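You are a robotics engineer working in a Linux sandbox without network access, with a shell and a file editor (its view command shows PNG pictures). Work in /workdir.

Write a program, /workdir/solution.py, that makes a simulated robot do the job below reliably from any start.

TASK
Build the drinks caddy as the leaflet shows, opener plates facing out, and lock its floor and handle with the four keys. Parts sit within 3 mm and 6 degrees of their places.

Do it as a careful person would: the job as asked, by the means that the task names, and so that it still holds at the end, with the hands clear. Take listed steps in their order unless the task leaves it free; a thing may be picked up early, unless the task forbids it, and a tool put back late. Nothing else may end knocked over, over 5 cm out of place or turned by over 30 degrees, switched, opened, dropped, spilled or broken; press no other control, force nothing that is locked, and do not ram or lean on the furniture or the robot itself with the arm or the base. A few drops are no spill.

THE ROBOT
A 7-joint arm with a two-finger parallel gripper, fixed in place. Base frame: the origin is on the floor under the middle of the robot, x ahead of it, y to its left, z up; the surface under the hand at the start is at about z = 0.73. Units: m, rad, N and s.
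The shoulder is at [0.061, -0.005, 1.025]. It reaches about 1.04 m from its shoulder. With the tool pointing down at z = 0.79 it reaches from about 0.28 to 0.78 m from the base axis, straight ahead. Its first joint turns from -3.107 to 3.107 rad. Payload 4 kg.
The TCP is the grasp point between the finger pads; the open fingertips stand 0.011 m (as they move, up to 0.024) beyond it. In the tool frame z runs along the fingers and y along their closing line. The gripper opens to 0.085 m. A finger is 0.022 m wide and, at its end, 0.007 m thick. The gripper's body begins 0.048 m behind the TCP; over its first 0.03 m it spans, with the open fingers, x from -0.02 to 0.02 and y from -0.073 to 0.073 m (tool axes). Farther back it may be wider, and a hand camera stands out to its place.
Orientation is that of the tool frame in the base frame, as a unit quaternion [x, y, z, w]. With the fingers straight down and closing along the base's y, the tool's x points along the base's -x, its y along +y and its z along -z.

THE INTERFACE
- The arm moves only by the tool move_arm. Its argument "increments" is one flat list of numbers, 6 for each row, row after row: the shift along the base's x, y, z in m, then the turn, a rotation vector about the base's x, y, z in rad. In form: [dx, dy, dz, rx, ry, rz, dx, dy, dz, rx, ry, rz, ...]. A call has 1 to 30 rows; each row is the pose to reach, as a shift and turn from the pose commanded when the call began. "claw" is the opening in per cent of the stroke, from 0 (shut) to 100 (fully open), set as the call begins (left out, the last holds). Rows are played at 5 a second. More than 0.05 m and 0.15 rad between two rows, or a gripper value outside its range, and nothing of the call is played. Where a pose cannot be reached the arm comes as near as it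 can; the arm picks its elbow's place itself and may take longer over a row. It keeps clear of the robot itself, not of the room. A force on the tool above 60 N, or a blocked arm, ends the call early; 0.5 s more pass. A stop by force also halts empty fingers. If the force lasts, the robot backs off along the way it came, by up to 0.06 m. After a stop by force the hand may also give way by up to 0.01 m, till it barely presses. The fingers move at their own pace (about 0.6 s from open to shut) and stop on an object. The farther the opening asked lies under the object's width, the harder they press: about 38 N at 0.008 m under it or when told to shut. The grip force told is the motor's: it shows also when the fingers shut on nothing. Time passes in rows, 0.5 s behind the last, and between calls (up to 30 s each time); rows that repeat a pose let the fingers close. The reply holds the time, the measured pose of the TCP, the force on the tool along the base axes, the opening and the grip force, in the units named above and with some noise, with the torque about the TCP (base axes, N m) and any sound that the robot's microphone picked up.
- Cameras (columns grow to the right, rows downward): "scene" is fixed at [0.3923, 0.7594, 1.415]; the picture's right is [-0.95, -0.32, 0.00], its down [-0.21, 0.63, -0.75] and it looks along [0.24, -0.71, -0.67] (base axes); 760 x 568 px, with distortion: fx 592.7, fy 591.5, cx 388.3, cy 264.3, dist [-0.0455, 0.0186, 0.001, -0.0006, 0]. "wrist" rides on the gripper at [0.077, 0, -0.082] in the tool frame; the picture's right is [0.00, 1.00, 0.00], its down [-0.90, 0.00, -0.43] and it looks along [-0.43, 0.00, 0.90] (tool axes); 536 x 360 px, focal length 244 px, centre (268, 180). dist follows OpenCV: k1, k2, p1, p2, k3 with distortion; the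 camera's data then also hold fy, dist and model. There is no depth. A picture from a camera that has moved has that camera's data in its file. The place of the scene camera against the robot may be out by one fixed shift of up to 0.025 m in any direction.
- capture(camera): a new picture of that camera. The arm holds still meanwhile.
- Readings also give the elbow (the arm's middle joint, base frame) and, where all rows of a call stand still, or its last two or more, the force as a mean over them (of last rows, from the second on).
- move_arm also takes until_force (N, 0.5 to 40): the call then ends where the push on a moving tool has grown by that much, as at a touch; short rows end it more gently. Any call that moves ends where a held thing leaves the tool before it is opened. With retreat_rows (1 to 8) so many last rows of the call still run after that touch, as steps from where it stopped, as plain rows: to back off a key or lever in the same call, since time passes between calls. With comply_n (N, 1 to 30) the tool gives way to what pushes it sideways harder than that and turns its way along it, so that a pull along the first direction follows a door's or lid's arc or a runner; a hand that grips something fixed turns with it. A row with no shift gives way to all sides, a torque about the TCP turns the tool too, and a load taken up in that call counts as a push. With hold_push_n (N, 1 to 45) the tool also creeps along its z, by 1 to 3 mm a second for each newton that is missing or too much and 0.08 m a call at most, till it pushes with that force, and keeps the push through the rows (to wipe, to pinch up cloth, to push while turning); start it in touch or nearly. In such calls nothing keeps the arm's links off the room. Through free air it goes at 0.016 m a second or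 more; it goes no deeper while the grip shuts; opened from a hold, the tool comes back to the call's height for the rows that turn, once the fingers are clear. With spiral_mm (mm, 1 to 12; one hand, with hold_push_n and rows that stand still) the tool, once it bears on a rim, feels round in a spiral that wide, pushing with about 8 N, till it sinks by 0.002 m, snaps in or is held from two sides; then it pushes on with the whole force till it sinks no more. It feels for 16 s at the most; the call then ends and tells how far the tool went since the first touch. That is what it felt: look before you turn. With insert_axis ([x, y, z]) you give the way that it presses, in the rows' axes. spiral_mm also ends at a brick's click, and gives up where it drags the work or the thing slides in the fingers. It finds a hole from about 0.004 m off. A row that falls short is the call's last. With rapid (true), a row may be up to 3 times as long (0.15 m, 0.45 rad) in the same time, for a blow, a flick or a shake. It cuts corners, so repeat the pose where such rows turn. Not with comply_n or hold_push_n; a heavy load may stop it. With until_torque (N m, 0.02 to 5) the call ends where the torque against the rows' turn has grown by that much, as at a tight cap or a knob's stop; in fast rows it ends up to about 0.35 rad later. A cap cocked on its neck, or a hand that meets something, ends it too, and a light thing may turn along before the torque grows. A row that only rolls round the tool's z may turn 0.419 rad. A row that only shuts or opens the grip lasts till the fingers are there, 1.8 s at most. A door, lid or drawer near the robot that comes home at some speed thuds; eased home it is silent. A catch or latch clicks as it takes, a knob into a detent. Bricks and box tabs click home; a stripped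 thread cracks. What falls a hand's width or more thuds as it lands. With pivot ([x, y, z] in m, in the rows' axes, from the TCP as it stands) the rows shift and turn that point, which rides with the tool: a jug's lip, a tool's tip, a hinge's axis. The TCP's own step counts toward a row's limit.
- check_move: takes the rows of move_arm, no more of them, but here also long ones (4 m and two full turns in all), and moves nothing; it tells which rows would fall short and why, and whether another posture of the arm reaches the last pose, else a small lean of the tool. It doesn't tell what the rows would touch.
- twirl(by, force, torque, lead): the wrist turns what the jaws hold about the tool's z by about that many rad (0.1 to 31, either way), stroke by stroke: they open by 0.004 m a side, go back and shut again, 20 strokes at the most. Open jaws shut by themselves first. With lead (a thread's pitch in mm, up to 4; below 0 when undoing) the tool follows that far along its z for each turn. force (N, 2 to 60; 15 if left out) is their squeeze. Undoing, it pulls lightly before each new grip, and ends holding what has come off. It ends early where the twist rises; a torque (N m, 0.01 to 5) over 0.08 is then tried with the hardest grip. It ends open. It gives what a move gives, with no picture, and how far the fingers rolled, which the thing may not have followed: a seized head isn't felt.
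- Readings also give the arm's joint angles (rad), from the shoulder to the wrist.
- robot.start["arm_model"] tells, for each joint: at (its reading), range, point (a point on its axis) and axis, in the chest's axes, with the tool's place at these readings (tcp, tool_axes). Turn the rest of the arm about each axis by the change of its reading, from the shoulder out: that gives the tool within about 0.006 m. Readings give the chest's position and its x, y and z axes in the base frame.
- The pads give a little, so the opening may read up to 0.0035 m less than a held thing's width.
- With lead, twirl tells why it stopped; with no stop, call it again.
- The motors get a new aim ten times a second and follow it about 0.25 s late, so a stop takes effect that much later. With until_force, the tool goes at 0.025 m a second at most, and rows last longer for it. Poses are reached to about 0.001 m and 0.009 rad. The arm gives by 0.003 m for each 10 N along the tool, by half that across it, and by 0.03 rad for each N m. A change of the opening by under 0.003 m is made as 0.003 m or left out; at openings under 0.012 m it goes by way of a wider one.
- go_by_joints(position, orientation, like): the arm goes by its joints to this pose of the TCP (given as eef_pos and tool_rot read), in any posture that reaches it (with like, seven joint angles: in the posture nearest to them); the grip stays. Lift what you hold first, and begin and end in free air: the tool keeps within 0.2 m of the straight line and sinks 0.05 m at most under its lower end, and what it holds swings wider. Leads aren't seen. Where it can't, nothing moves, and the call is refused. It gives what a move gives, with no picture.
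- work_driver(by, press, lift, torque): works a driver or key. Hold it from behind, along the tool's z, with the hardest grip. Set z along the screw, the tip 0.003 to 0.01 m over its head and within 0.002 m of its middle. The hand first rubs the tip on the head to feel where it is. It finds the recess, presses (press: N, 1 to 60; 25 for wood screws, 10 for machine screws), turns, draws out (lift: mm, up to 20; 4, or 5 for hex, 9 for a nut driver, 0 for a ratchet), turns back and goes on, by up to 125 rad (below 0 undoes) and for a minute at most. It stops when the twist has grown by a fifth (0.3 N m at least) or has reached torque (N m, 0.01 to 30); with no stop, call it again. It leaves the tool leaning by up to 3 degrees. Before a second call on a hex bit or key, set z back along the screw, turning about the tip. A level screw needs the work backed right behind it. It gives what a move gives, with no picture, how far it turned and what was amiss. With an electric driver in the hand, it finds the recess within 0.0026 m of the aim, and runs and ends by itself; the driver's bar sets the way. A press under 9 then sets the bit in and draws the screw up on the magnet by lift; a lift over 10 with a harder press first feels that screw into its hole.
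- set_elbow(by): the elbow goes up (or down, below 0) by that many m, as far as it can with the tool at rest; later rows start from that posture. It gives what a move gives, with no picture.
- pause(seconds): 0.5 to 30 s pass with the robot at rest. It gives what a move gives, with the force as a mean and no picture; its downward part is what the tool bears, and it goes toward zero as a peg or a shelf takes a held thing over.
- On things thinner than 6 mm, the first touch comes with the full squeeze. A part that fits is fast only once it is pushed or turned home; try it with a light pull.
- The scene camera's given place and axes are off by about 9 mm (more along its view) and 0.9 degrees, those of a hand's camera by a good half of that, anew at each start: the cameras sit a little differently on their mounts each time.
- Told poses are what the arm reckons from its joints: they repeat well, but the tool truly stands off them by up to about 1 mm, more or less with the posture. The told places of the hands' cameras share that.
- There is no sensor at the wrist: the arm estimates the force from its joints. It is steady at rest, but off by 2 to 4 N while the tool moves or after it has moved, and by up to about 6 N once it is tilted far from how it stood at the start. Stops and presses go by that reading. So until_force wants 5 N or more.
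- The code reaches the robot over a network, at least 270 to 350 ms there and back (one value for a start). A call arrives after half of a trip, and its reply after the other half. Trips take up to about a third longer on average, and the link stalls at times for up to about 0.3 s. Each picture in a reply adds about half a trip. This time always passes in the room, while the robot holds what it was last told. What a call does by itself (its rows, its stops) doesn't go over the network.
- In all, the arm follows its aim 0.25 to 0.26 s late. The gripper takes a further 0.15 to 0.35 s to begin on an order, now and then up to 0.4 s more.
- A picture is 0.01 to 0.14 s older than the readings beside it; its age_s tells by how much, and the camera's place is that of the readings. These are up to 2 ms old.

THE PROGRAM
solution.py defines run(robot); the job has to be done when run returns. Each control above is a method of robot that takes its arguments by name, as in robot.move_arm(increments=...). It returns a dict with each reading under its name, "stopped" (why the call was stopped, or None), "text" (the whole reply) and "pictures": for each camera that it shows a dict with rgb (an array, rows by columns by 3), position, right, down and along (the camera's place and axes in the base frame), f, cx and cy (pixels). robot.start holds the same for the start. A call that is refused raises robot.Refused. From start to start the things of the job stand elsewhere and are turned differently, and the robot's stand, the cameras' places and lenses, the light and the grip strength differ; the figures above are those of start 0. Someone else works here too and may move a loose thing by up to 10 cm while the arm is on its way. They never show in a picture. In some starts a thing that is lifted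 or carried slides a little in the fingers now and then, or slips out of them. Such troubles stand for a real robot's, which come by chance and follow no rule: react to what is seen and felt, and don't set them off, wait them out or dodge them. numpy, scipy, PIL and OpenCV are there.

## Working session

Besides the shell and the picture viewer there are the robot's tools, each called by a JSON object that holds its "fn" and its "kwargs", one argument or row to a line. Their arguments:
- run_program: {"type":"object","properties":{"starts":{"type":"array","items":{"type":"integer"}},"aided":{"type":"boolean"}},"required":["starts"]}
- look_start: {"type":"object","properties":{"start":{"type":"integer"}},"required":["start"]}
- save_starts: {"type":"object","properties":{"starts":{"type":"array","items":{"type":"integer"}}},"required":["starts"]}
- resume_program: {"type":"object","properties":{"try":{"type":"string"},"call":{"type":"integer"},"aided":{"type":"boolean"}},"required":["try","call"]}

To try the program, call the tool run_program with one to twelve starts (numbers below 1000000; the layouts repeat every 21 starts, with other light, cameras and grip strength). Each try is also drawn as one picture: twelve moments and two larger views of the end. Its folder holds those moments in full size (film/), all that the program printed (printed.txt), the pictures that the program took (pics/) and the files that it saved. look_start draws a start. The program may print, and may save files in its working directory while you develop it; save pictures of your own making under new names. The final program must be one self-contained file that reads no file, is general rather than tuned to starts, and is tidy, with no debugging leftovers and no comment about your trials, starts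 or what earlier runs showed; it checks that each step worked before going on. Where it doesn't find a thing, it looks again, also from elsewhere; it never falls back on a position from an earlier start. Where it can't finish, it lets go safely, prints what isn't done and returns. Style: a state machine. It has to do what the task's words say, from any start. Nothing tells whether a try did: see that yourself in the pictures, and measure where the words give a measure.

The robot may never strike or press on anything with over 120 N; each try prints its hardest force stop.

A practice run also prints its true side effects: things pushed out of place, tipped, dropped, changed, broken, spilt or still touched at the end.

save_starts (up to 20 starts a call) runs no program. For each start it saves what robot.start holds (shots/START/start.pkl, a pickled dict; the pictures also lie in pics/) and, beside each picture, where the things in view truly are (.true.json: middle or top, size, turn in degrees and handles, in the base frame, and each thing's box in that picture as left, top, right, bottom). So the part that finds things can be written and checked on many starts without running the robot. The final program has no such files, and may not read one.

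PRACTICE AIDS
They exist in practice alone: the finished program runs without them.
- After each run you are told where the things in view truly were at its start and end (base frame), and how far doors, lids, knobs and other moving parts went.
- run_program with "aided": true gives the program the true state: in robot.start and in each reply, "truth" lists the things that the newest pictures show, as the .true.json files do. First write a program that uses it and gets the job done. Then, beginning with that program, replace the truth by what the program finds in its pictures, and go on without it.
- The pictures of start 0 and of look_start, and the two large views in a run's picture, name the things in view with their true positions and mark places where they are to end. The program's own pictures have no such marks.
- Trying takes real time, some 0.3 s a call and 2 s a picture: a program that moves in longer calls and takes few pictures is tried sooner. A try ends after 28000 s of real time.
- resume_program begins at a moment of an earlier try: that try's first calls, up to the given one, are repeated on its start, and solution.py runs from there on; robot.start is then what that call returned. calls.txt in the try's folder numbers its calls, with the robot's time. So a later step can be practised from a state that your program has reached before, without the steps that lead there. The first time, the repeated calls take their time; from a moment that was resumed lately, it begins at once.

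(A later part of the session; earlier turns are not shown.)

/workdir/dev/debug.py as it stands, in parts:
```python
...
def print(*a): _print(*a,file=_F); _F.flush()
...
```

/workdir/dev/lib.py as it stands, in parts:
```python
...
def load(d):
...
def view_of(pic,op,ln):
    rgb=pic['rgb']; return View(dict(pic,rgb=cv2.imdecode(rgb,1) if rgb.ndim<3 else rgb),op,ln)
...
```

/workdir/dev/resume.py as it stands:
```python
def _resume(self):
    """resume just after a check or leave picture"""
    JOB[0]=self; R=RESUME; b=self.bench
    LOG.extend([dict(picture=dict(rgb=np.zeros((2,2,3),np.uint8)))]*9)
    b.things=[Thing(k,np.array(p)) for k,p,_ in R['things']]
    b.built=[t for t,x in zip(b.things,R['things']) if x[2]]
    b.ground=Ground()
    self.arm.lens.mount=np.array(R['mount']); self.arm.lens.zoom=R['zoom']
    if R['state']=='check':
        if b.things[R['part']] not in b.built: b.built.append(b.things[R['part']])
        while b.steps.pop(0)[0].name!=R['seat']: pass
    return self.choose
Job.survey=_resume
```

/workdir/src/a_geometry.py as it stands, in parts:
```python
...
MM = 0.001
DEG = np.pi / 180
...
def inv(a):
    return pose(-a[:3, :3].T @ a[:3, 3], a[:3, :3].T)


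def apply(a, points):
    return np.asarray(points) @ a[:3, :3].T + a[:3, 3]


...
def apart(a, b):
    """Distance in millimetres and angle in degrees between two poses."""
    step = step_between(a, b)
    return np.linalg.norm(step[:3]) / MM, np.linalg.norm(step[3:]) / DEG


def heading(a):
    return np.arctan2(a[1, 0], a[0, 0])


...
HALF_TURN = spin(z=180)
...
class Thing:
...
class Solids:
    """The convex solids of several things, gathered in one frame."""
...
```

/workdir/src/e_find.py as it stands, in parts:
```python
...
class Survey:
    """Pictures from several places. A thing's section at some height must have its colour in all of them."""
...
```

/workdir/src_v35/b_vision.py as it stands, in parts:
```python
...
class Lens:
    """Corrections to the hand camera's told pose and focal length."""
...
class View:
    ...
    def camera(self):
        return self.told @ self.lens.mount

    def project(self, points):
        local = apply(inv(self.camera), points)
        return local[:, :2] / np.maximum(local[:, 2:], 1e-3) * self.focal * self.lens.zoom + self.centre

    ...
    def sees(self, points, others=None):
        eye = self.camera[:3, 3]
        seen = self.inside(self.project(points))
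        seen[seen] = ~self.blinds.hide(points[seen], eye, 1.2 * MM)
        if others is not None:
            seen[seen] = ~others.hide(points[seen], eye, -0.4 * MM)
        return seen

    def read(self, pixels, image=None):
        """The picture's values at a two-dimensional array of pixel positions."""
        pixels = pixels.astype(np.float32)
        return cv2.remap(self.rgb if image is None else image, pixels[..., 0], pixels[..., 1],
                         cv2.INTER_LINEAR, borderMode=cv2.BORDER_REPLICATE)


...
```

```bash
cd /workdir && sed -n 1,340p src/f_job.py
```

```text
# ---------------------------------------------------------------- the job

# Tours of the camera: its spots over the table, and the tool's tilt.
TOURS = [([(0.66, -0.17), (0.48, -0.17), (0.62, -0.01), (0.66, 0.15), (0.48, 0.15), (0.46, 0.47), (0.62, 0.45)], 25.5),
         ([(0.55, 0.58), (0.53, 0.32), (0.55, 0.0), (0.55, -0.32), (0.7, -0.25), (0.68, 0.0), (0.64, 0.3)], 0),
         ([(0.62, -0.3), (0.58, -0.05), (0.73, 0.0), (0.7, 0.28), (0.56, 0.28), (0.5, 0.58)], 25.5)]
UPRIGHT_ARM = (0.48, 0.15)
SURVEY_OPENING = 30
UP = np.array([0.0, 0.0, 1.0])
LEADS = {"end": [(0, 0, 18)], "side": [(0, -75, 0), (0, 75, 0)], "cross divider": [(0, -72, 0), (0, 72, 0)],
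         "handle": [(112, 0, 9)]}
NUDGES = [(0, 0), (0, 0), (-1.2, 0), (1.2, 0), (0, 1.2), (0, -1.2)]
# What one step of the leaflet may take before the job is given up.
MOST_SETBACKS, MOST_STATES = 9, 200


def overhead(x, y, height=1.15, bearing=0.0, tilt=25.5):
    """The tool's pose that puts the camera at a point; with the usual tilt it looks straight down."""
    rotation = (spin(z=bearing) @ spin(y=-tilt))[:3, :3] @ DOWN
    return pose(np.array([x, y, height]) - rotation @ CAMERA_MOUNT[:3, 3], rotation)


class Job:
    """The state machine: each state does its work and returns the next one."""

    def __init__(self, robot):
        self.arm, self.bench = Arm(robot), Bench()
        self.errand, self.hold = None, None
        self.exit, self.tries, self.shifts = [], 0, 0
        self.views, self.searches, self.calibrated = [], 0, False
        self.last_trouble = "the job takes too long"

    # ------------------------------------------------------------ helpers

    def way(self):
        return [self.bench.seated(self.errand.seat, place) for place in self.errand.seat.way]

    def tool_for(self, place):
        return place @ inv(self.hold)

    def leads(self):
        """The points of the held part that enter first, in the tool's frame."""
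        return apply(self.hold, np.array(LEADS.get(self.errand.part.kind, [(0, 0, 0)])) * MM)

    def pads(self):
        """The middle of the finger pads, in the tool's frame."""
        return shift(z=finger_swing(self.errand.grip.width)[1] - 10)

    def present_grip(self):
        grip = copy(self.errand.grip)
        grip.tool = inv(self.hold)
        return grip

    def retry(self, reason):
        self.tries += 1
        print("!! retry", reason)
        if self.tries >= len(NUDGES):
            raise Trouble(reason)

    def held(self):
        return [self.errand.part] if self.hold is not None else []

    def bodies(self, opening):
        """The hand, at `opening` if it is empty, and what it holds."""
        hand = bare_hand(round(self.arm.opening if self.held() else opening))
        return [hand] + [Solids([Thing(t.kind, self.hold)]) for t in self.held()]

    def route(self, target, opening=None):
        held = self.held()
        space = Space(self.bench.others(*held), [t for t in self.bench.built if t not in held])
        return space.route(self.bodies(opening), self.arm.tool, target, sum(40 if t.kind == "end" else 25 for t in held))

    def follow(self, corners, opening=None):
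        """Goes through the corners of a route, with the held part or with the fingers at `opening`."""
        self.exit = []
        for corner in corners:
            if max(apart(self.arm.tool, corner)) > 1:
                self.exit = [self.arm.tool]
                self.arm.move(corner, 0.045 if self.hold is None else 0.03)
                self.exit = []
            if self.hold is not None:
                self.check_hold()
            elif abs(self.arm.opening - opening) > 2:
                self.arm.set_opening(opening)

    def bring(self, place):
        """Carries the held part to a place, and looks at it before the way down."""
        self.follow(self.route(self.tool_for(place))[:-1])
        self.refit_hold(self.arm.look())
        self.follow(self.route(self.tool_for(place)))

    def hover(self, tool):
        """Goes to a pose, or as far above it as the hand and what it holds need."""
        space, bodies = Space(self.bench.others(*self.held())), self.bodies(SURVEY_OPENING)
        for height in range(0, 200, 20):
            target = drawn_in(raised(tool, height))
            if min(space.gap(solids, target) for solids in bodies) >= Space.FAR:
                break
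        self.follow(self.route(target, SURVEY_OPENING), SURVEY_OPENING)

    def unwind(self):
        """Sets a wound-up arm right; that is a short way where its upper arm stands upright."""
        if self.arm.is_wound():
            self.hover(overhead(*UPRIGHT_ARM))
            self.arm.raise_elbow()
            with suppress(self.arm.robot.Refused):
                self.arm.swing_to(self.arm.aim)

    def look_from(self, tool):
        self.unwind()
        self.hover(tool)
        return self.arm.look([Thing(t.kind, self.hold) for t in self.held()])

    def look_over(self, spots, height=1.15, bearing=0, tilt=25.5):
        """Adds pictures from above some spots; a spot that the arm cannot get to is left out."""
        for x, y in spots:
            try:
                self.views.append(self.look_from(overhead(x, y, height, bearing, tilt)))
            except Trouble:
                if np.linalg.norm(self.arm.force) > 15 or (self.hold is not None and not self.holding()):
                    raise

    def holding(self):
        return -4.5 < self.arm.opening - self.errand.grip.width < 2.5

    def check_hold(self):
        self.errand.part.place = self.arm.tool @ self.hold
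        if not self.holding():
            raise Trouble(f"the {self.errand.part.kind} is not in the fingers")

    def close(self):
        """Grasps the part; the fingers centre it, and leave it as it stood between them otherwise."""
        grip = self.errand.grip
        resting = inv(self.arm.tool) @ self.errand.part.place
        self.arm.set_opening(0)
        self.hold = from_step(to_step(resting @ grip.tool) * (1, 0, 1, 0, 1, 0)) @ inv(grip.tool)
        self.check_hold()

    def let_go(self):
        """Opens the fingers a little. Their way out is up, or straight back if one is over the other."""
        grip, aim = self.errand.grip, self.arm.aim
        self.arm.set_opening(grip.loose)
        self.hold = None
        self.exit = [aim @ shift(z=-grip.approach) if abs(aim[2, 1]) > 0.5 else raised(aim, grip.approach)]

    def withdraw(self, back=None):
        """Opens the fingers and takes them off the part."""
        if self.hold is not None:
            self.let_go()
        self.exit = self.exit if back is None else [back]
        self.arm.move(self.exit[0], 0.012)
        self.exit = []

    def touch_down(self, level=TABLE):
        """Lowers the held part onto the table, which levels it, and opens the fingers a little."""
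        part = self.errand.part
        self.exit = [self.arm.aim]
        if not self.arm.feel(-UP, [HOVER - 4, HOVER + 44], [4, 0.6], 7):
            raise Trouble(f"the {part.kind} does not meet the table")
        self.check_hold()
        if Solids([part]).cloud[:, 2].min() > level + 9 * MM:
            raise Trouble(f"the {part.kind} meets something above the table")
        self.let_go()
        part.place = settled(part, level)

    def regrip(self, view):
        """Takes the part anew where it stands between the fingers."""
        part, grip = self.errand.part, self.errand.grip
        self.refit(view, [part])
        if max(apart(self.arm.tool, part.place @ grip.tool)) > 3:
            self.arm.move(part.place @ grip.tool, 0.008)
        self.close()

    def slide(self, places, pace):
        """Slides the held part over the table through some places, `pace` millimetres at a time."""
        places = [levelled(p) for p in [self.errand.part.place] + places]
        tool = inv(places[0]) @ raised(self.arm.aim, 0.2)
        if not self.arm.play([p @ tool for a, b in zip(places, places[1:]) for p in between(a, b, pace * MM, 0.7 * pace * DEG)]):
            raise Trouble(f"the {self.errand.part.kind} does not slide")
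        self.check_hold()

    def refit(self, view, things, shifts=(0,), yaws=(0,)):
        """Corrects the place of things that move as one; they may have slid by `shifts` along their x, or turned."""
        fit = fit_on_table([view], things, self.bench.others(*things), [(x, 0, 0, 0, 0, yaw) for x in shifts for yaw in yaws])
        if fit.score < 0.55:
            raise Trouble(f"the {things[0].kind} is not where it was")
        fit.adopt()
        return fit

    def refit_caddy(self, view, shifts=(0,)):
        return self.refit(view, [t for t in self.bench.built if t is not self.errand.part], shifts)

    def between_pads(self, hold):
        """Whether the pads would still have the part, if it sat so in the hand."""
        points = apply(inv(self.pads()) @ hold, body(self.errand.part.kind).cloud) / MM
        return ((np.abs(points[:, 0]) < 13) & (points[:, 2] < 8)).any()

    def refit_hold(self, view):
        """The part is taken to sit as it did, unless the picture shows that it has slid between the pads.

        A key slides straight down; a board that is held off its middle also tips toward its heavy end."""
        part = self.errand.part
        part.place = view.tool @ self.hold
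        others, tips = Solids(self.bench.others(part)), part.kind != "key"
        down = view.tool[:3, :3].T @ -UP
        frame = view.tool @ self.pads() @ spin(y=np.arctan2(down[0], down[2]) / DEG)
        fit = Fit([view], [part], others, frame, [0.1, 0.15, 0.1, 0.1, 0.08, 0.1])
        seeds = [(0, 0)]
        if fit.score < 0.7:
            seeds += [(z, angle) for z in range(-8, 41, 8) for angle in (range(-30, 31, 10) if tips else [0])]
        prior, search = [0.8, 0.15, 4, 0.1, 4 if tips else 0.08, 0.1], {0: 2, 2: 5, 4: 6} if tips else {0: 2.5, 2: 5}
        fits = [Fit([view], [part], others, frame, prior, search, (0, 0, z, 0, angle, 0)) for z, angle in seeds]
        slid = max([fit] + [f for f in fits if self.between_pads(inv(view.tool) @ f.move @ part.place)],
                   key=lambda f: f.score - np.abs(f.offset) @ (0.002, 0, 0.001, 0, 0.004, 0))
        print("    slid?", round(fit.score, 2), round(slid.score, 2), slid.offset)
        if slid.score > fit.score + (0.05 if slid.offset[4] > 3 else 0.15) and (tips or abs(slid.offset[2]) > 2):
            fit = slid
        part.place = frame @ from_step(fit.offset * Fit.UNIT * (tips, 1, 1, 1, 1, 1)) @ inv(frame) @ part.place
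        self.hold = inv(view.tool) @ part.place
        return fit

    def refit_hole(self, view, shifts):
        """Places the caddy by the end that the handle is to pass; returns how far (mm) that end's hole leans away."""
        seat, part = self.errand.seat, self.errand.part
        run = self.bench.frame @ seat.mirror
        ends = sorted(self.bench.fitted("end"), key=lambda t: (inv(run) @ t.place)[0, 3])
        end = ends[seat.manner == "push"]
        foot = pose(end.place[:3, 3], run[:3, :3])
        fit = max((Fit([view], [end], Solids(self.bench.others(end)), foot, [2, 2, 0.3, 0.05, 3, 1.5], search, (x, 0, 0, 0, 0, 0))
                   for x in shifts for search in (None, {0: 5, 1: 3, 4: 5})), key=lambda f: f.score - 0.003 * abs(f.offset[0]))
        print("    hole", round(fit.score, 2), fit.count, fit.offset)
        if fit.score < 0.5:
            raise Trouble("the caddy is not where it was")
        move = foot @ from_step(fit.offset * Fit.UNIT * (1, 1, 0, 0, 0, 1)) @ inv(foot)
        for thing in self.bench.built:
            if thing is not part:
                thing.place = move @ thing.place
        return (SILL + 9) * np.sin(fit.offset[4] * DEG)

    def sight_hole(self, shifts=(0,)):
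        """Measures the caddy while the handle is in it, where the handle keeps its place in the fingers."""
        view = self.arm.look()
        self.check_hold()
        return self.refit_hole(view, shifts)

    def sight(self):
        """Measures the held part and its seat in one picture."""
        if self.errand.seat.manner == "push":
            return self.sight_hole()
        view = self.arm.look()
        self.refit_hold(view)
        if self.errand.part.kind == "handle":
            return self.refit_hole(view, (0,))
        self.refit_caddy(view)
        riders = self.bench.riders()
        if riders:
            others = Solids(self.bench.others(*riders))
            fit = Fit([view], riders, others, self.bench.frame, [3, 0.2, 0.2, 0.03, 0.03, 0.03], {0: 5})
            print("    riders", round(fit.score, 2), fit.count, fit.offset)
            if fit.score > 0.65:
                fit.adopt()

    def shortfall(self, away=0.0):
        """How far (mm) the handle still has to go through a hole that leans away."""
        return -(inv(self.way()[-1]) @ self.errand.part.place)[0, 3] / MM + away

    def advance(self, rows, origin, force):
        """Takes the tool from `origin` through some rows of the part's way in; returns False if it was stopped."""
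        frame = self.way()[-2]
        steps = [shift(depth, a, b) if self.errand.part.kind == "handle" else shift(a, b, -depth) @ spin(x=pitch)
                 for depth, a, b, pitch in rows]
        free = self.arm.play([frame @ step @ inv(frame) @ origin for step in steps], until_force=force)
        self.check_hold()
        return free

    def hold_serves(self):
        """Whether the part can be put in as it sits in the fingers."""
        part, grip = self.errand.part, self.errand.grip
        slip = np.abs(to_step(inv(self.pads()) @ self.hold @ grip.tool @ self.pads())) / Fit.UNIT
        space = Space(self.bench.others(part), [t for t in self.bench.built if t is not part])
        return slip.max() < (3 if part.kind == "key" else 7) and put_margin(space, part.kind, self.way(), self.present_grip()) > 2

    def is_seated(self, view):
        """Whether a picture shows the part at home; if it shows it a little off, the part's place is taken from it."""
        part, seat = self.errand.part, self.errand.seat
        with suppress(Trouble):
            self.refit_caddy(view)
        part.place = self.bench.seated(seat, seat.home)
        others = Solids(self.bench.others(part))
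        snug = Fit([view], [part], others, part.place, [0.7, 0.7, 0.5, 0.3, 0.3, 0.3])
        free = max((Fit([view], [part], others, part.place, [2, 2, 3, 1, 1, 1], {0: 5, 1: 5, 2: 8}, (0, 0, z, 0, 0, 0))
                    for z in (0, 12, 24)), key=lambda fit: fit.score - 0.002 * abs(fit.offset[2]))
        print("    seated", round(snug.score, 2), round(free.score, 2), free.count, free.offset.round(1))
        if snug.score > max(0.65, free.score - 0.15) or (free.score > 0.65 and np.abs(free.offset[:3]).max() < 5):
            return True
        if free.score > 0.65:
            part.place = free.moved()[0].place
        return False

    def is_wedged(self, view):
        """Whether a picture shows a side that rides on the lip of a groove."""
        part = self.errand.part
        side = Fit([view], [part], Solids(self.bench.others(part)), part.place, [2, 2, 0.5, 0.3, 1, 1.5], {0: 4, 5: 3})
        corners = apply(side.move @ part.place, np.array([(0, 75, 72), (0, -75, 72)]) * MM)
        for end in self.bench.fitted("end"):
            groove = Thing("groove", end.place @ shift(0, np.copysign(72, (inv(end.place) @ part.place)[1, 3]), 100))
            others = Solids(self.bench.others(part, end))
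            fit = Fit([view], [groove], others, groove.place, [3, 3, 0.3, 0.1, 0.1, 1], {0: 7, 1: 4})
            depth, aside, _ = min(apply(inv(fit.move @ groove.place), corners) / MM, key=np.linalg.norm) + (9, 0, 0)
            print("    groove", round(side.score, 2), round(fit.score, 2), round(depth, 1), round(aside, 1))
            if min(side.score, fit.score) > 0.7 and depth < 1.5 and abs(aside) > 1.5:
                return True
        return False

    def entered(self, depth):
        """Whether the held part's leading points have come that far along their way in."""
        start, home = self.way()[-2:]
        run = (home[:3, 3] - start[:3, 3]) / np.linalg.norm(home[:3, 3] - start[:3, 3])
        gone = (apply(self.arm.tool, self.leads()) - apply(self.tool_for(start), self.leads())) @ run / MM
        print("    gone", gone, "of", round(depth, 1))
        return gone.min() > depth

    # ------------------------------------------------------------ states

    def begin(self):
        self.arm.move(raised(self.arm.tool, max(1.04 - self.arm.tool[2, 3], 0) / MM))
        self.arm.swing_to(overhead(*TOURS[0][0][0]))
        return self.search

    def search(self):
        """Looks the table over, from other spots each time that something stays unseen."""
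        spots, tilt = TOURS[self.searches % len(TOURS)]
        self.look_over(spots, tilt=tilt)
        self.searches += 1
        return self.list_things if self.bench.built else self.meet_floor

    def meet_floor(self):
        """Finds the floor, and calibrates the hand camera on it."""
```

```bash
cd /workdir && sed -n 341,660p src/f_job.py
```

```text
        floor = find_floor(self.views)
        for bearing, tilt in ((70, 20), (-70, 10)):
            self.look_over([floor.place[:2, 3] - (0.03, 0)], 1.12, bearing, tilt)
        if calibrate(self.views, floor, []) < 0.6:
            self.arm.lens.mount, self.arm.lens.zoom = np.eye(4), 1.0
            raise Trouble("the floor is not clearly to be seen")
        self.bench.things, self.bench.built = [floor], [floor]
        return self.list_things

    def list_things(self):
        """Finds every part; one that has fallen or was moved is looked at again from near by."""
        bench, held = self.bench, self.held()
        doubtful = [t for t in take_stock(bench, self.views, held) if self.calibrated or is_fallen(t)]
        for thing in doubtful:
            for bearing in (-50, 50):
                self.look_over([thing.place[:2, 3] - 0.04 * turn([0, 0, bearing * DEG])[:2, 0]], 0.95, bearing, 15)
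        if doubtful:
            bench.things = bench.others(*doubtful)
            take_stock(bench, self.views, held)
        if not self.calibrated:
            self.look_over([bench.frame[:2, 3] + (0.03, 0)], 0.95, 0, 10)
            calibrate(self.views, bench.built[0], bench.others(*bench.built))
            centre_fingers(self.views)
            self.calibrated = True
        self.views, self.searches = [], 0
        return self.reseat if held else self.choose

    def choose(self):
        if not self.bench.steps:
            return self.inspect
        if self.bench.steps[0][0].manner == "centre":
            return self.gauge
        self.errand = self.bench.next_errand()
        return self.approach

    def approach(self):
        part, grip, flip = self.errand.part, self.errand.grip, self.errand.flip
        part.place = part.place @ flip
        self.unwind()
        self.follow(self.route(part.place @ grip.start, grip.wide), grip.wide)
        view = self.arm.look()
        if self.errand.seat.manner == "push":
            with suppress(Trouble):
                self.refit_caddy(view)
        self.refit(view, self.bench.built if self.errand.seat.manner == "centre" else [part],
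                   yaws=(0, -10, 10) if part.kind == "key" else (0,))
        self.arm.settle(part.place @ grip.start)
        return self.take

    def take(self):
        part, grip, manner = self.errand.part, self.errand.grip, self.errand.seat.manner
        self.exit, self.tries = [self.arm.aim], 0
        direction = step_between(part.place @ grip.start, part.place @ grip.tool)[:3] / (grip.approach * MM)
        if self.arm.feel(direction, [grip.approach], [5], 12):
            raise Trouble(f"the fingers met something at the {part.kind}")
        way = self.way()
        self.close()
        if manner == "drag":
            self.slide(way[-1:], 5)
            part.place = levelled(part.place)
            return self.leave
        if manner == "slide" and max(apart(part.place, way[-1])) < 36:
            return self.slide_end
        return {"push": self.align, "centre": self.centre_handle}.get(manner, self.lift)

    def lift(self):
        self.arm.move(raised(self.arm.aim, 35), 0.012)
        self.check_hold()
        return self.carry

    def carry(self):
        self.bring(self.way()[0])
        return {"park": self.park, "slide": self.stand_end}.get(self.errand.seat.manner, self.align)

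    def park(self):
        self.refit_hold(self.arm.look())
        self.arm.settle(self.tool_for(self.way()[0]))
        self.touch_down(apply(self.way()[-1], body(self.errand.part.kind).cloud)[:, 2].min())
        self.errand.part.parkings += 1
        return self.leave

    def leave(self):
        """Lets go of a part that stands on the table, and sees that it stays there."""
        self.withdraw()
        self.refit(self.arm.look(), [self.errand.part])
        return self.choose

    def reseat(self):
        """Stands a part that sits badly in the fingers on the table, and takes it anew."""
        if self.errand.seat.manner == "park":
            return self.set_down
        spot = self.bench.resting_spot(self.errand.part, 0, [self.present_grip(), self.errand.grip])
        self.bring(raised(spot, HOVER))
        self.touch_down()
        self.regrip(self.arm.look())
        return self.lift

    def set_down(self):
        """Puts the held part down at the nearest spot with room."""
        part = self.errand.part
        self.bring(raised(self.bench.resting_spot(part, nearest_rest(part)[0], [self.present_grip()]), HOVER))
        self.touch_down()
        return self.leave

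    def stand_end(self):
        """Stands the end on the table before its tenon and takes it anew, so that it is truly upright."""
        self.sight()
        self.arm.settle(self.tool_for(self.way()[0]), self.leads().mean(0))
        self.touch_down()
        view = self.arm.look()
        self.refit_caddy(view)
        self.regrip(view)
        return self.hook_end

    def hook_end(self):
        """Lays one wall of the mortise against the tenon and swings the other wall round its corner."""
        seat, before = self.errand.seat, self.bench.frame
        self.exit = [self.arm.aim, raised(self.arm.aim, 35)]
        moves = [(117, 3.5, 9), (107.3, 3.5, 9), (107.3, -1.5, 9), (105, -2.3, 0), (98, -1.6, -0.7)]
        self.slide([before @ seat.mirror @ end_askew(seat.hand, *move) for move in moves], 1.5)
        self.refit_caddy(self.arm.look(), (0, -10 * seat.mirror[0, 0]))
        if abs((inv(before) @ self.bench.frame)[0, 3]) < 4 * MM:
            return self.slide_end
        self.retry(f"the {seat.name} does not go on its tenon")
        self.slide([self.errand.part.place @ shift(10)], 2)
        return self.hook_end

    def slide_end(self):
        self.slide([self.bench.frame @ self.errand.seat.home @ shift(x) for x in (26, -5)], 3)
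        return self.release

    def align(self):
        self.sight()
        if self.errand.seat.manner != "push" and not self.hold_serves():
            self.retry(f"the {self.errand.part.kind} keeps sliding in the fingers")
            return self.reseat
        a, b = NUDGES[self.tries]
        nudge = shift(0, b, a) if self.errand.part.kind == "handle" else shift(a, b, 0)
        self.exit = [self.arm.aim]
        for _ in range(3):
            target, lead = self.tool_for(self.way()[1] @ nudge), self.leads().mean(0)
            error = np.linalg.norm(apply(target, lead) - apply(self.arm.tool, lead)) / MM
            self.arm.settle(target, lead)
            if error < 2 or self.errand.seat.manner == "drop":
                break
            self.sight()
        return self.enter_hole if self.errand.part.kind == "handle" else self.insert

    def enter_hole(self):
        """Feels for the hole with the handle's tip; an end that leans away shows that the tip is blocked."""
        entry = self.arm.aim
        self.exit = [entry] + self.exit
        before = self.shortfall()
        self.advance(straight(0, 4, 1) + creeping(4, 14, 2.2 if self.tries else 1.5) + creeping(14, 18), entry, 10)
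        depth = before - self.shortfall(self.sight_hole((0, 6, 12))) - 4
        print("    gone", round(depth, 1))
        if depth > 6:
            return self.thread if self.errand.seat.manner == "thread" else self.push_through
        self.retry(f"the {self.errand.seat.name} does not go in")
        self.arm.move(entry, 0.005)
        return self.reseat if self.errand.seat.manner == "thread" and self.tries == 3 else self.align

    def thread(self):
        """Slides the handle nose down, so that it cannot bind, until it balances in the first end."""
        stroke, before = self.shortfall(), self.bench.frame
        while stroke > 2 and apart(before, self.bench.frame)[0] < 25:
            self.advance(straight(0, min(stroke, 25), 2), self.arm.aim, 12)
            stroke = self.shortfall(self.sight_hole((0, 8, 16, 24)))
            print("    short", round(stroke, 1))
            left = self.shortfall()
            self.arm.settle(self.tool_for(self.way()[-1] @ shift(-left)), apply(self.hold, (left * MM, 0, 9 * MM)))
        if stroke > 2:
            raise Trouble("the handle binds in the first end")
        self.arm.move(self.tool_for(raised(self.bench.frame @ self.errand.seat.home, 0.5)), 0.002)
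        return self.release

    def push_through(self):
        self.advance(creeping(0, self.shortfall()), self.arm.aim, 12)
        self.withdraw()
        self.bench.steps.pop(0)
        return self.choose

    def gauge(self):
        """Measures from above how evenly the handle stands out of the ends."""
        bench = self.bench
        view = self.look_from(overhead(*bench.frame[:2, 3], 1.14, heading(bench.frame) / DEG - 90))
        self.refit(view, [t for t in bench.built if t not in bench.riders()], range(-40, 41, 8))
        riders = bench.home_riders()
        self.refit(view, riders, sorted(range(-48, 49, 8), key=abs)[:(13, 5, 1)[len(riders) - 1]])
        offset = (inv(bench.frame) @ bench.fitted("handle")[0].place)[0, 3] / MM
        print("    short", round(offset, 1))
        if abs(offset) < (1.2 if self.shifts < 3 and len(riders) < 3 else 2.5):
            self.shifts = 0
            bench.steps.pop(0)
            return self.choose
        self.shifts += 1
        if self.shifts > 6:
            raise Trouble("the handle does not come to the middle")
        if abs(offset) > 39:
            bench.steps.insert(0, PUSH_SEATS)
        self.errand = bench.next_errand()
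        return self.approach

    def centre_handle(self):
        rows = [(x, y, z + 0.6, 0) for x, y, z, _ in creeping(0, self.shortfall())]
        self.advance(rows + [(rows[-1][0], 0, 0, 0)], self.arm.aim, 12)
        self.withdraw()
        return self.choose

    def insert(self):
        """Goes in slowly, swaying at each mouth, and sees after each that the part has passed it."""
        seat, kind = self.errand.seat, self.errand.part.kind
        start, home = self.way()[-2:]
        length = apart(start, home)[0]
        clear, depth, passed = self.arm.aim, 0.0, True
        self.exit = [clear] + self.exit
        if seat.manner == "press":
            self.advance([(0, -x, 0, 0) for x in range(1, 5)], clear, 15)
        entry = self.arm.aim
        for rows in seat.stages if kind != "key" or self.tries else []:
            passed, depth = self.advance(rows, entry, 15), rows[-1][0]
            if passed and kind != "key" and seat.manner != "drop":
                self.refit_hold(self.arm.look())
                passed = self.entered(depth - 3.5)
            if not passed:
                break
        if passed:
            if seat.manner != "drop":
                rows = straight(0, 10, 1.5) if depth == 0 else []
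                self.advance(rows + straight(max(depth, 10), length - 4, 5) + straight(length - 4, length + 3, 1.5), entry, 15)
            if self.entered(length - (3.5 if kind == "key" else 6.5)):
                return self.release
        self.retry(f"the {seat.name} does not go in")
        self.arm.move(entry, 0.008)
        self.arm.move(clear)
        return self.reseat if self.tries % 3 == (1 if seat.manner == "drop" else 0) else self.align

    def release(self):
        part, seat = self.errand.part, self.errand.seat
        self.withdraw(self.tool_for(self.way()[0]) if part.kind == "key" else None)
        part.place = self.bench.seated(seat, seat.home)
        return self.check

    def check(self):
        """Sees that the part has stayed in its seat, if need be from above too."""
        view = self.arm.look()
        if not self.is_seated(view) and not self.is_seated(self.look_from(overhead(*self.bench.frame[:2, 3], 1.1, 40))):
            raise Trouble(f"the {self.errand.seat.name} is not in its place")
        if self.errand.part.kind == "side" and self.is_wedged(view):
            raise Trouble(f"the {self.errand.seat.name} is not in its grooves")
        if self.errand.part not in self.bench.built:
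            self.bench.built.append(self.errand.part)
        self.bench.steps.pop(0)
        return self.choose

    def inspect(self):
        """Looks at the finished caddy from both ends; the hand stays high above it."""
        bench = self.bench
        self.look_over([apply(bench.frame, (x, 0, 0))[:2] for x in (-0.17, 0.17)], 1.14)
        fits = [Fit(self.views, [t], Solids(bench.others(t)), t.place, [2, 2, 1.5, 1, 1, 2], {0: 3, 1: 3}) for t in bench.built]
        print("    seated", [(round(f.score, 2), f.count) for f in fits])
        amiss = [fit.things[0].kind for fit in fits if fit.count > 20 and fit.score < 0.4]
        print(f"Not sure of the {', '.join(amiss)}." if amiss else "Done: the caddy is built and locked.")

    def recover(self):
        """Backs out into free air, to look the table over again."""
        if self.hold is not None:
            self.arm.set_opening(0)
            if not self.holding():
                self.bench.things = [t for t in self.bench.things if t is not self.errand.part or t in self.bench.built]
                self.let_go()
            elif self.errand.seat.manner == "push":
                self.arm.play(glide(self.arm.aim, self.tool_for(self.way()[0]), 0.004, 0.02), until_force=15)
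                self.errand.part.place = self.arm.tool @ self.hold
                self.let_go()
            elif self.errand.seat.manner in ("centre", "drag") or self.errand.part.place[2, 3] < TABLE + 2 * MM:
                self.let_go()
        exits, self.exit, self.tries = self.exit, [], 0
        for place in exits:
            self.arm.play(glide(self.arm.aim, place, 0.01, 0.05))
        return self.search

    def give_up(self):
        """Puts down what the hand holds, draws back, and tells what is left."""
        for action in (self.recover, self.set_down, self.recover):
            with suppress(Trouble, self.arm.robot.Refused):
                if self.hold is not None or action != self.set_down:
                    action()
        with suppress(Trouble, self.arm.robot.Refused):
            if self.hold is not None:
                self.arm.feel(-UP, [400], [4], 7)
                self.withdraw()
            self.arm.move(drawn_in(raised(self.arm.aim, max(1.04 - self.arm.aim[2, 3], 0) / MM)))
        left = ", ".join(seats[0].name for seats in self.bench.steps if seats[0].manner != "centre")
        print(f"Not done, because {self.last_trouble}. Still to be put in: {left or 'nothing'}.")


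def run(robot):
    job = Job(robot)
    state, steps_left, setbacks, states = job.begin, len(STEPS), 0, 0
    while state and setbacks <= MOST_SETBACKS and states <= MOST_STATES:
        try:
            state = state()
        except Exception as trouble:
            setbacks += 1
            job.last_trouble = trouble
            state = job.recover
        states += 1
        if len(job.bench.steps) < steps_left:
            steps_left, setbacks, states = len(job.bench.steps), 0, 0
    if state:
        job.give_up()
```

```bash
cd /workdir && cat dev/ed.py dev/show.py dev/k15.py dev/k22.py; cat s.sh d.sh; sed -n 1,80p dev/debug.py
```

```text
import re
def sub(f,a,b,n=1):
    s=open(f).read(); assert s.count(a)>=1,(f,a); open(f,'w').write(s.replace(a,b) if n==0 else s.replace(a,b,n))
def cut(f,a,z,b):
    s=open(f).read(); i=s.index(a); j=s.index(z,i); open(f,'w').write(s[:i]+b+s[j:])
A,B,C,D,E,F=[f'/workdir/src/{x}.py' for x in 'a_geometry b_vision c_arm d_plan e_find f_job'.split()]
from lib import *
def entries(run):
    L=pickle.load(open(f"/workdir/runs/{run}"+'/log.pkl','rb')) if '/' not in run else pickle.load(open(run,'rb'))
    for x in L: x['picture']['rgb']=cv2.imdecode(x['picture']['rgb'],1)
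    return L
def view_of(x):
    ln=Lens(); ln.mount=x['mount']; ln.zoom=x.get('zoom',1); return View(x['picture'],x['opening'],ln)
def things_of(x,key='after'): return [Thing(k,p) for k,p,b in x.get(key) or x['things']]
if __name__=='__main__':
    run=sys.argv[1]; L=entries(run+'/' if 0 else run); ims=[]; sc=2 if len(sys.argv)<=6 else 1
    for a in sys.argv[2:]:
        x=L[int(a.rstrip('rb'))]; v=view_of(x)
        ims.append(draw(v,[] if a[-1]=='r' else things_of(x,'things' if a[-1]=='b' else 'after'),sc=sc))
    sheet(ims)
from lib import *
from show import entries
def bench_at(run,i=-1):
    L=pickle.load(open(f'/workdir/runs/{run}/log.pkl','rb')); x=L[i]
    B=Bench(); T=[(Thing(k,p),b) for k,p,b in x.get('after') or x['things']]
    B.things=[t for t,b in T]; B.built=[t for t,b in T if b]; B.built.sort(key=lambda t:t.kind!='floor'); B.ground=stub_ground(B.things)
    return B,L
if __name__=='__main__':
  for run,done in (('034_start310',1),('034_start317',1),('034_start315',2)):
    B,L=bench_at(run); B.steps=B.steps[done:]; B.site=B.frame
    print(run)
    for t in B.things: print('   ',t.kind,t.place[:3,3].round(3).tolist(),round(heading(t.place)/DEG),t in B.built, t.place[2,:3])
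    seats=B.steps[0]; kind=seats[0].kind
    for part in B.loose(kind):
        putting = Space([t for t in B.things if t is not part], [t for t in B.built if t is not part]); picking=space_to_pick(part,B.things,B.built)
        for seat in seats:
            way=[B.frame@p for p in seat.way]
            print('  ',part.place[:2,3],'put',np.array([put_margin(putting,kind,way,g) for g in seat.grips]),'pick',np.array([max(pick_margin(picking,part.place@f,g) for f in flips(kind)) for g in seat.grips]))
            for o in B.others(part,*B.built):
                m=max(put_margin(Space([o]),kind,way,g) for g in seat.grips)
                if m<5: print('       in the way',o.kind,o.place[:2,3],round(m,1))
from lib import *
import lib
S=pickle.load(open('surveys3.pkl','rb')); R=[];D=[]
for d,s in S.items():
    ln=Lens(); ln.mount,ln.zoom=s['mount'],s['zoom']
    V=[view_of(p,o,ln) for p,o in s['pics']]; T=[Thing(*t) for t in s['things']]; sv=Survey(V,T[:1]); out=[]
    lib.print=lambda *a:out.append(a[1])
    for e in [t for t in T if t.kind=='end']:
        side=min((t for t in T if t.kind=='side'),key=lambda t:apart(t.place,e.place)[0])
        if (inv(e.place)@side.place)[0,3]<0: e.place=e.place@HALF_TURN
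        sv.face_out(e,[t for t in T if t is not e]); R.append(out[-1])
        if not(out[-1][0]>0.25 and out[-1][1]<0.05): print(d[2:],e.place[:2,3],round(heading(e.place)/DEG),out[-1])
    face = np.mgrid[0:0:1j, -55:56:10, 30:45:7].reshape(3, -1).T * MM
    for t in T:
        if 'divider' in t.kind: D.append((t.kind[0]=='c',sv.tone_at(t.place,face,[o for o in T if o.kind in('floor','leaflet','end','side')])[1]))
R=np.array(R); print(len(R),np.isnan(R).sum(0),np.nanpercentile(R,[0,5,50,95,100],axis=0).T)
D=np.array(D)
for c in (0,1): x=D[D[:,0]==c,1]; print(c,np.isnan(x).sum(),np.nanpercentile(x,[0,5,50,95,100]))
#!/bin/bash
# s.sh run : short story of each try
for d in /workdir/runs/$1*; do echo "--- $(basename $d): $(grep -E "^==|!!|^Not|^Done|^>>" $d/dbg.txt | sed 's/: [a-z ]* at \[.*/;/; s/^== //; s/.s spot on the table/-park/; s/left /L/; s/right /R/; s/floor key/fk/; s/handle key/hk/; s/ divider//; s/trouble in //; s/ the / /g; s/handle.s first end/h1/; s/handle.s middle/hm/' | uniq -c | sed 's/^ *1 //' | tr -s ' ' | tr '\n' ' ' | cut -c1-${2:-700})"; done
#!/bin/bash
# d.sh run pattern lines-after [lines-before]
grep -B${4:-0} -A${3:-30} -m1 -- "$2" /workdir/runs/$1/dbg.txt | tr -s ' ' | sed 's/\[ /[/g; s/ \]/]/g; s/ -\?0\. / 0 /g; s/ -\?0\. / 0 /g; s/ R\[[^]]*\]//; s/ el[0-9.]* q\[[^]]*\]//; s/ el[0-9.]*//; s/stopped in row/stop/; s/ the force on the tool.*/ force/; s/ move / m/; s/^ //' | ( [ -n "$T" ] && cat || sed 's/ T\[[^]]*\]//' ) | sed -E 's/([0-9]\.[0-9])[0-9]( |\])/\1\2/g' | cut -c1-${W:-170}


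# ================================================================ development only
import pickle, time, traceback
np.set_printoptions(precision=2, suppress=True, linewidth=200)
_F=open('dbg.txt','w'); _print=print
def print(*a): _print(*a,file=_F); _F.flush()
LOG = []; TRUTH = {}; JOB = [None]; NCALL = [0]; LAST = [None]
def _kind(n): return n.replace('caddy ','').replace('tusk ','').replace('end rack','rack').replace('board rack','rack')
def _tplace(t):
    k=_kind(t['name']); p=on_table(*t['centre'][:2],t['yaw']*DEG); p[2,3]=t['foot_top_z'][0]
    if t['name']=='end rack': p=p@spin(z=180)
    if k=='leaflet': p=p@spin(z=90)@shift(-96.5)
    return p
def TRUTH_THINGS():
    return [Thing(_kind(t['name']),_tplace(t)) for t in TRUTH.values() if _kind(t['name']) in SHAPES]
class Spy:
    def __init__(s,r): s.r=r; s.start=r.start; s.Refused=r.Refused; s.t=0
    def rot(s,r):
        R=Rotation.from_quat(r['tool_rot']); d=(R*s.__dict__.get('R',R).inv()).as_rotvec()/DEG; s.R=R; return d.round(1)
    def __getattr__(s,n):
        def f(**k):
            r=getattr(s.r,n)(**k); NCALL[0]+=1
            if NCALL[0]>1000: print('>> too many calls'); raise SystemExit
            if n=='capture':
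                LAST[0]=r.get('truth')
                j=JOB[0]
                for t in r.get('truth') or []:
                    if 'yaw' in t and 'size' in t:
                        if j.calibrated and _kind(t['name']) in SHAPES and t['tilt']>20 and t['foot_top_z'][0]<0.76: print(f"    ?? {t['name']} lies at {t['centre']} yaw {t['yaw']} tilt {t['tilt']}")
                        elif j.calibrated and _kind(t['name']) in SHAPES:
                            q=_tplace(t); pc=r['pictures'][k['camera']]
                            tool=pose(pc['position'],np.c_[pc['right'],pc['down'],pc['along']])@inv(CAMERA_MOUNT)
                            d=min([apart(tool@j.hold if j.hold is not None and o is j.errand.part else o.place,q)[0] for o in j.bench.things if o.kind==_kind(t['name'])] or [0])
                            if d>4.5+6*(t['name']=='caddy leaflet')+9*any(o.kind=='short divider' for o in j.bench.built): print(f"    ?? {t['name']} is {d:.0f} mm off the model: {t['centre']} yaw {t['yaw']} tilt {t['tilt']}")
                LOG.append(dict(picture=r['pictures'][k['camera']],camera=k['camera'],opening=j.arm.opening,mount=j.arm.lens.mount,zoom=j.arm.lens.zoom,truth=r.get('truth'),call=NCALL[0],
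                    things=[(t.kind,t.place.copy(),t in j.bench.built) for t in j.bench.things],hold=j.hold,
                    part=j.bench.things.index(j.errand.part) if j.errand and j.errand.part in j.bench.things else None,state=getattr(j,'dbg',''),seat=j.errand and j.errand.seat.name))
                print(f'    [{NCALL[0]}] picture {len(LOG)-1}')
                if j.errand and 'handle' in j.errand.seat.name and j.dbg not in('approach','carry','check'): _relative(('end','handle','key'))
            elif n!='check_move':
                s.t=r['time_s']
                inc=np.reshape(k.get('increments',[0]*6),(-1,6))
                print(f"    [{NCALL[0]}] {r['time_s']:.0f}s {n[:4]} {len(inc)} {inc[-1]/Fit.UNIT} {' '.join(f'{a[0]}{b:.0f}' for a,b in k.items() if a in('claw','until_force'))} -> {r['eef_pos']} R{s.rot(r)} F{r['contact_force']} T{r['ft_torque']} w{r['gripper_width']*1000:.1f} el{r['elbow'][2]:.2f} q{np.round(r['joint angles'][:3],1)} {(r['stopped'] or '')[:60]}")
            return r
        return f
def _wrap(cls,name):
    f=getattr(cls,name)
    def g(self,*a,**k):
        r=f(self,*a,**k)
        if r is not None and hasattr(r,'score'):
            print(f'    {name} {r.things[0].kind} x{len(r.things)} score {r.score:.2f} n{r.count} off {r.offset}')
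            LOG[-1]['after']=[(t.kind,t.place.copy(),t in self.bench.built) for t in self.bench.things]
        return r
    setattr(cls,name,g)
for _n in ('refit','refit_hold'): _wrap(Job,_n)
def _relative(only=None):
    T=[t for t in LAST[0] or [] if 'yaw' in t and 'size' in t]; fl=[t for t in T if t['name']=='caddy floor']
    if not fl: return
    p=_tplace(fl[0]); p=p@HALF_TURN if p[1,0]<0 else p
    o=f"  truth floor {fl[0]['centre']} {fl[0]['yaw']} t{fl[0]['tilt']}:"
    for t in T:
        q=inv(p)@_tplace(t)
        if t is not fl[0] and np.abs(q[:2,3]).max()<0.135 and _kind(t['name']) not in('key block','rack') and (not only or (_kind(t['name']) in only and (t['name']!='tusk key' or q[2,3]>0.1))): o+=f" {_kind(t['name'])}{(q[:3,3]/MM).round(0).astype(int).tolist()}/{heading(q)/DEG:.0f}/t{t['tilt']}"
    print(o)
def _state(name):
    f=getattr(Job,name)
    def g(self):
        self.dbg=name; JOB[0]=self
        e=self.errand
        print(f"  {name}" if name!='approach' else f"== {e.seat.name}: {e.part.kind} at {e.part.place[:3,3].round(3).tolist()} merit {e.merit:.1f} grip {to_step(e.grip.tool)[:3]/MM} z {e.grip.tool[:3,2]}")
        try: r=f(self)
        except Trouble as t: print('!! trouble in',name,':',t); raise
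        except Exception: print('!! CRASH',traceback.format_exc()); raise
        if name in('check','gauge','inspect'): _relative()
        if name=='list_things': print('    stock',[(t.kind,nearest_rest(t)[0],t.place[:3,3].round(3).tolist()) for t in self.bench.things if nearest_rest(t)[0]])
        return r
    setattr(Job,name,g)
for _n in STATES: _state(_n)
_run=run
```

```bash
cd /workdir && cat dev/lib.py | head -90; cat dev/k3.py; cat build.py
```

```text
import glob,pickle,time,sys
for f in sorted(glob.glob('/workdir/src/*.py')): exec(compile(open(f).read(),f,'exec'))
np.set_printoptions(precision=2,suppress=True,linewidth=200)
TABLE_TOP = Thing("table", on_table(0.6, 0, 0), Shape().solid(2, rectangle(-600, 600, -1200, 1200), -90, 0, 3000))
def survey_logs():
    out={}
    for d in glob.glob('/workdir/runs/00[678]_start*')+glob.glob('/workdir/runs/*_svy*'):
        out[int(d.split('start')[1])]=d
    return dict(sorted(out.items()))
def load(d):
    L=pickle.load(open(d+'/log.pkl','rb'))
    T={}
    for x in L:
        for t in x.get('truth') or []:
            if 'yaw' in t and 'size' in t: T[(t['name'],tuple(t['centre']))]=t
    things=[]
    for t in T.values():
        k=t['name'].replace('caddy ','').replace('tusk ','').replace('end rack','rack').replace('board rack','rack')
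        if k not in SHAPES: continue
        p=on_table(*t['centre'][:2],t['yaw']*DEG); p[2,3]=t['foot_top_z'][0]
        if t['name']=='end rack': p=p@spin(z=180)
        if k=='leaflet': p=p@spin(z=90)@shift(-96.5)
        things.append(Thing(k,p))
    ln=Lens(); V=[View(x['pictures']['wrist'],x['gripper_width']*1000,ln) for x in L[1:] if 'wrist' in x['pictures']]
    return V,things
def draw(view,things,others=(),sc=2,box=None):
    im=cv2.resize(view.rgb,None,fx=sc,fy=sc,interpolation=cv2.INTER_CUBIC).clip(0,255); im=((im/255)**0.8*255).astype(np.uint8)
    for t in things:
        g=Samples(view,[t],Solids([o for o in list(things)+list(others) if o is not t and o.kind!='hand']),3)
        if not g.count: continue
        ok=g.match(np.zeros(g.count),0.8)[1]>0.2
        for u,o in zip(g.pixels,ok): cv2.circle(im,tuple(np.rint(((u+0.5)*sc-0.5)*16).astype(int).tolist()),14,(0,255,0) if o else (255,0,255),-1,cv2.LINE_AA,4)
    if box: im=im[box[1]*sc:box[3]*sc,box[0]*sc:box[2]*sc]
    return im
def sheet(ims,W=2150,name='/workdir/pics/a.png'):
    x=y=h=0; pl=[]
    for im in ims:
        if x+im.shape[1]>W: x=0;y+=h+2;h=0
        pl.append((x,y)); x+=im.shape[1]+2; h=max(h,im.shape[0])
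    M=np.zeros((y+h,max(a+im.shape[1] for (a,b),im in zip(pl,ims)),3),np.uint8)
    for (a,b),im in zip(pl,ims): M[b:b+im.shape[0],a:a+im.shape[1]]=im
    cv2.imwrite(name,M[...,::-1])
def _kind(n): return n.replace('caddy ','').replace('tusk ','').replace('end rack','rack').replace('board rack','rack')
def _tplace(t):
    k=_kind(t['name']); p=on_table(*t['centre'][:2],t['yaw']*DEG); p[2,3]=t['foot_top_z'][0]
    if t['name']=='end rack': p=p@spin(z=180)
    if k=='leaflet': p=p@spin(z=90)@shift(-96.5)
    return p
def cache_surveys():
    out={}
    for f in sorted(glob.glob('/workdir/runs/0*/log.pkl')):
        d=f.split('/')[-2]; st=int(d.split('start')[1])
        try: L=pickle.load(open(f,'rb'))
        except Exception: continue
        if len(L)<9 or 'picture' not in L[0] or L[7].get('state')!='survey': continue
        T={}
        for x in L[:9]:
            for t in x.get('truth') or []:
                if 'yaw' in t and 'size' in t: T[(t['name'],tuple(t['centre']))]=t
        if not T: continue
        out[st]=dict(pics=[(x['picture'],x['opening']) for x in L[:9]],truth=list(T.values()),mount=L[8]['mount'],zoom=L[8].get('zoom',1.0),run=d)
    pickle.dump(out,open('/workdir/dev/surveys.pkl','wb')); return out
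def view_of(pic,op,ln):
    rgb=pic['rgb']; return View(dict(pic,rgb=cv2.imdecode(rgb,1) if rgb.ndim<3 else rgb),op,ln)
def survey(st,cal=False,_c={}):
    if not _c: _c.update(pickle.load(open('/workdir/dev/surveys.pkl','rb')))
    if st is None: return sorted(_c)
    s=_c[st]; ln=Lens()
    if cal: ln.mount,ln.zoom=s['mount'],s['zoom']
    return [view_of(p,o,ln) for p,o in s['pics']],[Thing(_kind(t['name']),_tplace(t)) for t in s['truth'] if _kind(t['name']) in SHAPES]

def stub_ground(T):
    p=Solids([t for t in T if t.kind!='leaflet']).cloud[:,:2]
    return Ground(np.ones(CELLS,np.uint8),p.min(0),np.vstack([p]+[t.place[:2,3] for t in T if t.kind=='leaflet']).max(0))
def layouts(_c={}):
    """layout -> (things, ground) from true places and the real ground map"""
    import os
    f='/workdir/dev/layouts.pkl'
    if not os.path.exists(f):
        out={}
        for lay in range(21):
            S=[s for s in survey(None) if s%21==lay]
            if S: V,T=survey(S[-1],True)
            elif lay in survey_logs(): V,T=load(survey_logs()[lay])
            else: continue
            g=Survey(V[:8]).ground(T); out[lay]=([(t.kind,t.place) for t in T],g.cells,g.low,g.high); print(lay,len(T))
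        pickle.dump(out,open(f,'wb'))
    return {k:([Thing(*t) for t in v[0]],Ground(*v[1:])) for k,v in pickle.load(open(f,'rb')).items()}
from lib import *
import lib
lib.print=lambda *a:None
S=pickle.load(open('surveys2.pkl','rb')); names=list(S)[int(sys.argv[1])::2]
for d in names:
    s=S[d]; ln=Lens(); ln.mount,ln.zoom=s['mount'],s['zoom']
    V=[view_of(p,o,ln) for p,o in s['pics']]; T=[Thing(*t) for t in s['things']]
    sv=Survey(V,T[:1]); known=[t for t in T if t.kind in('floor','leaflet')]; o=d[4:]; t0=time.time()
    for k in range(2):
        g=sv.find_rack(known)
        if not g: o+=' NONE'; break
        f=fit_on_table(V,g,known); e=min(apart(g[0].place,t.place) for t in T if t.kind=='end')
        o+=f' | {f.score:.2f} n{f.count} {e[0]:.0f}mm {e[1]:.0f}d {g[2].kind[:5]}'+(' BAD' if max(e)>4 else ''); known+=g
    print(o,f'{time.time()-t0:.0f}s',flush=True)
"""python build.py [final] [resume RUN PIC [done=N]] [extra.py ...]"""
import glob,sys,re,pickle,base64
s=''.join(open(f).read() for f in sorted(glob.glob('/workdir/src/*.py')))
if 'final' not in sys.argv:
    body=s[s.index('# ------------------------------------------------------------ states'):s.index('\ndef run(')]
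    s+='\nSTATES=%r\n'%re.findall(r'    def (\w+)\(self\)',body)+open('/workdir/dev/debug.py').read()
    if 'resume' in sys.argv:
        i=sys.argv.index('resume'); x=pickle.load(open(f'/workdir/runs/{sys.argv[i+1]}/log.pkl','rb'))[int(sys.argv[i+2])]
        d=dict(things=[(k,p.tolist(),b) for k,p,b in x.get('after') or x['things']],mount=x['mount'].tolist(),zoom=float(x['zoom']),part=x['part'],seat=x['seat'],state=x['state'])
        s+=f'RESUME={d!r}\n'+open('/workdir/dev/resume.py').read(); print('picture was call',x['call'],x['state'],x['seat'])
    for a in sys.argv[1:]:
        if a.endswith('.py'): s+=open(a).read()
else:
    s=re.sub(r'(?m)^ +print\("(!!|    ).*\n','',s)
open('/workdir/solution.py','w').write(s); compile(s,'solution.py','exec'); print(s.count('\n'),'lines')
```

```bash
cd /workdir/dev && cat > k31.py <<'EOF'
from lib import *
import lib
def tones_at(self, place, face, others, slant=0.0):
    solids, points, out = Solids(others), apply(place, face), []
    for view, clear, tone in zip(self.views, self.clear, self.tones):
        eye = apply(inv(place), view.camera[:3, 3]) - face.mean(0)
        pixels = view.project(points)[None]
        seen = view.sees(points, solids) & (view.read(pixels, clear.astype(np.float32))[0] > 0.5)
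        out.append(np.median(view.read(pixels, tone)[0][seen], 0) if abs(eye[0]) > slant * np.linalg.norm(eye) and seen.mean() > 0.4 else np.full(3, np.nan))
    return np.array(out)
plate = np.mgrid[11.5:11.5:1j, -12:13:4, 120:147:4].reshape(3, -1).T * MM
wood = np.mgrid[9.5:9.5:1j, -30:31:60, 104:147:3].reshape(3, -1).T * MM
S=pickle.load(open('surveys3.pkl','rb')); P=[];Q=[];N=[]
print(len(S))
for d,s in S.items():
    ln=Lens(); ln.mount,ln.zoom=s['mount'],s['zoom']
    V=[view_of(p,o,ln) for p,o in s['pics']]; T=[Thing(*t) for t in s['things']]; sv=Survey(V,T[:1])
    for e in [t for t in T if t.kind=='end']:
        side=min((t for t in T if t.kind=='side'),key=lambda t:apart(t.place,e.place)[0])
        if (inv(e.place)@side.place)[0,3]<0: e.place=e.place@HALF_TURN
        g=[np.subtract(*(tones_at(sv,e.place@f,face,T,0.25)[:,0] for face in (wood,plate))) for f in (np.eye(4),HALF_TURN)]
        g=[x[np.isfinite(x)] for x in g]; P+=list(g[0]); Q+=list(g[1]); N.append([len(x) for x in g])
        net=(g[0]>0.2).sum()-(g[0]<0.1).sum()+(g[1]<0.1).sum()-(g[1]>0.2).sum()
        if net<2 or (g[0]<0.2).any() or (g[1]>0.1).any(): print(d[2:],int(d.split('start')[1])%21,e.place[:2,3],round(heading(e.place)/DEG),g,net)
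print(np.percentile(P,[0,1,5,50,95,100]),np.percentile(Q,[0,5,50,95,99,100]),np.bincount(np.sum(N,1)))
EOF
OMP_NUM_THREADS=1 python k31.py
```

```text
86
1_start107 2 [ 0.71 -0.19] -104 [array([], dtype=float64), array([], dtype=float64)] 0
1_start110 5 [0.6  0.46] 126 [array([0.49]), array([], dtype=float64)] 1
2_start118 13 [ 0.66 -0.19] -103 [array([], dtype=float64), array([], dtype=float64)] 0
2_start123 18 [0.42 0.51] 66 [array([], dtype=float64), array([-0.04])] 1
3_start128 2 [ 0.71 -0.19] -104 [array([], dtype=float64), array([], dtype=float64)] 0
4_start139 13 [ 0.66 -0.19] -103 [array([], dtype=float64), array([], dtype=float64)] 0
4_start141 15 [0.56 0.04] -112 [array([0.64]), array([], dtype=float64)] 1
4_start141 15 [0.51 0.51] 110 [array([], dtype=float64), array([], dtype=float64)] 0
4_start142 16 [ 0.57 -0.17] -111 [array([], dtype=float64), array([0.02])] 1
4_start144 18 [0.42 0.51] 66 [array([], dtype=float64), array([-0.01])] 1
8_start146 20 [0.07 0.35] 79 [array([], dtype=float64), array([], dtype=float64)] 0
8_start149 2 [ 0.71 -0.19] -104 [array([], dtype=float64), array([-0.03])] 1
8_start152 5 [0.6  0.46] 127 [array([0.45]), array([], dtype=float64)] 1
8_start153 6 [0.48 0.45] 86 [array([], dtype=float64), array([-0.03])] 1
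8_start156 9 [ 0.52 -0.08] -75 [array([], dtype=float64), array([-0.])] 1
9_start202 13 [ 0.66 -0.19] -103 [array([], dtype=float64), array([], dtype=float64)] 0
9_start204 15 [0.51 0.51] 110 [array([], dtype=float64), array([], dtype=float64)] 0
2_start212 2 [ 0.71 -0.19] -104 [array([], dtype=float64), array([], dtype=float64)] 0
2_start215 5 [0.6  0.46] 126 [array([0.45]), array([], dtype=float64)] 1
3_start212 2 [ 0.71 -0.19] -104 [array([], dtype=float64), array([], dtype=float64)] 0
3_start215 5 [0.6  0.46] 127 [array([0.42]), array([], dtype=float64)] 1
4_start312 18 [0.42 0.51] 66 [array([], dtype=float64), array([-0.03])] 1
4_start317 2 [ 0.71 -0.19] -104 [array([], dtype=float64), array([], dtype=float64)] 0
[0.35 0.35 0.39 0.52 0.66 0.71] [-0.08 -0.04 -0.02  0.01  0.01  0.03] [11 12 68 50 28  3]
```

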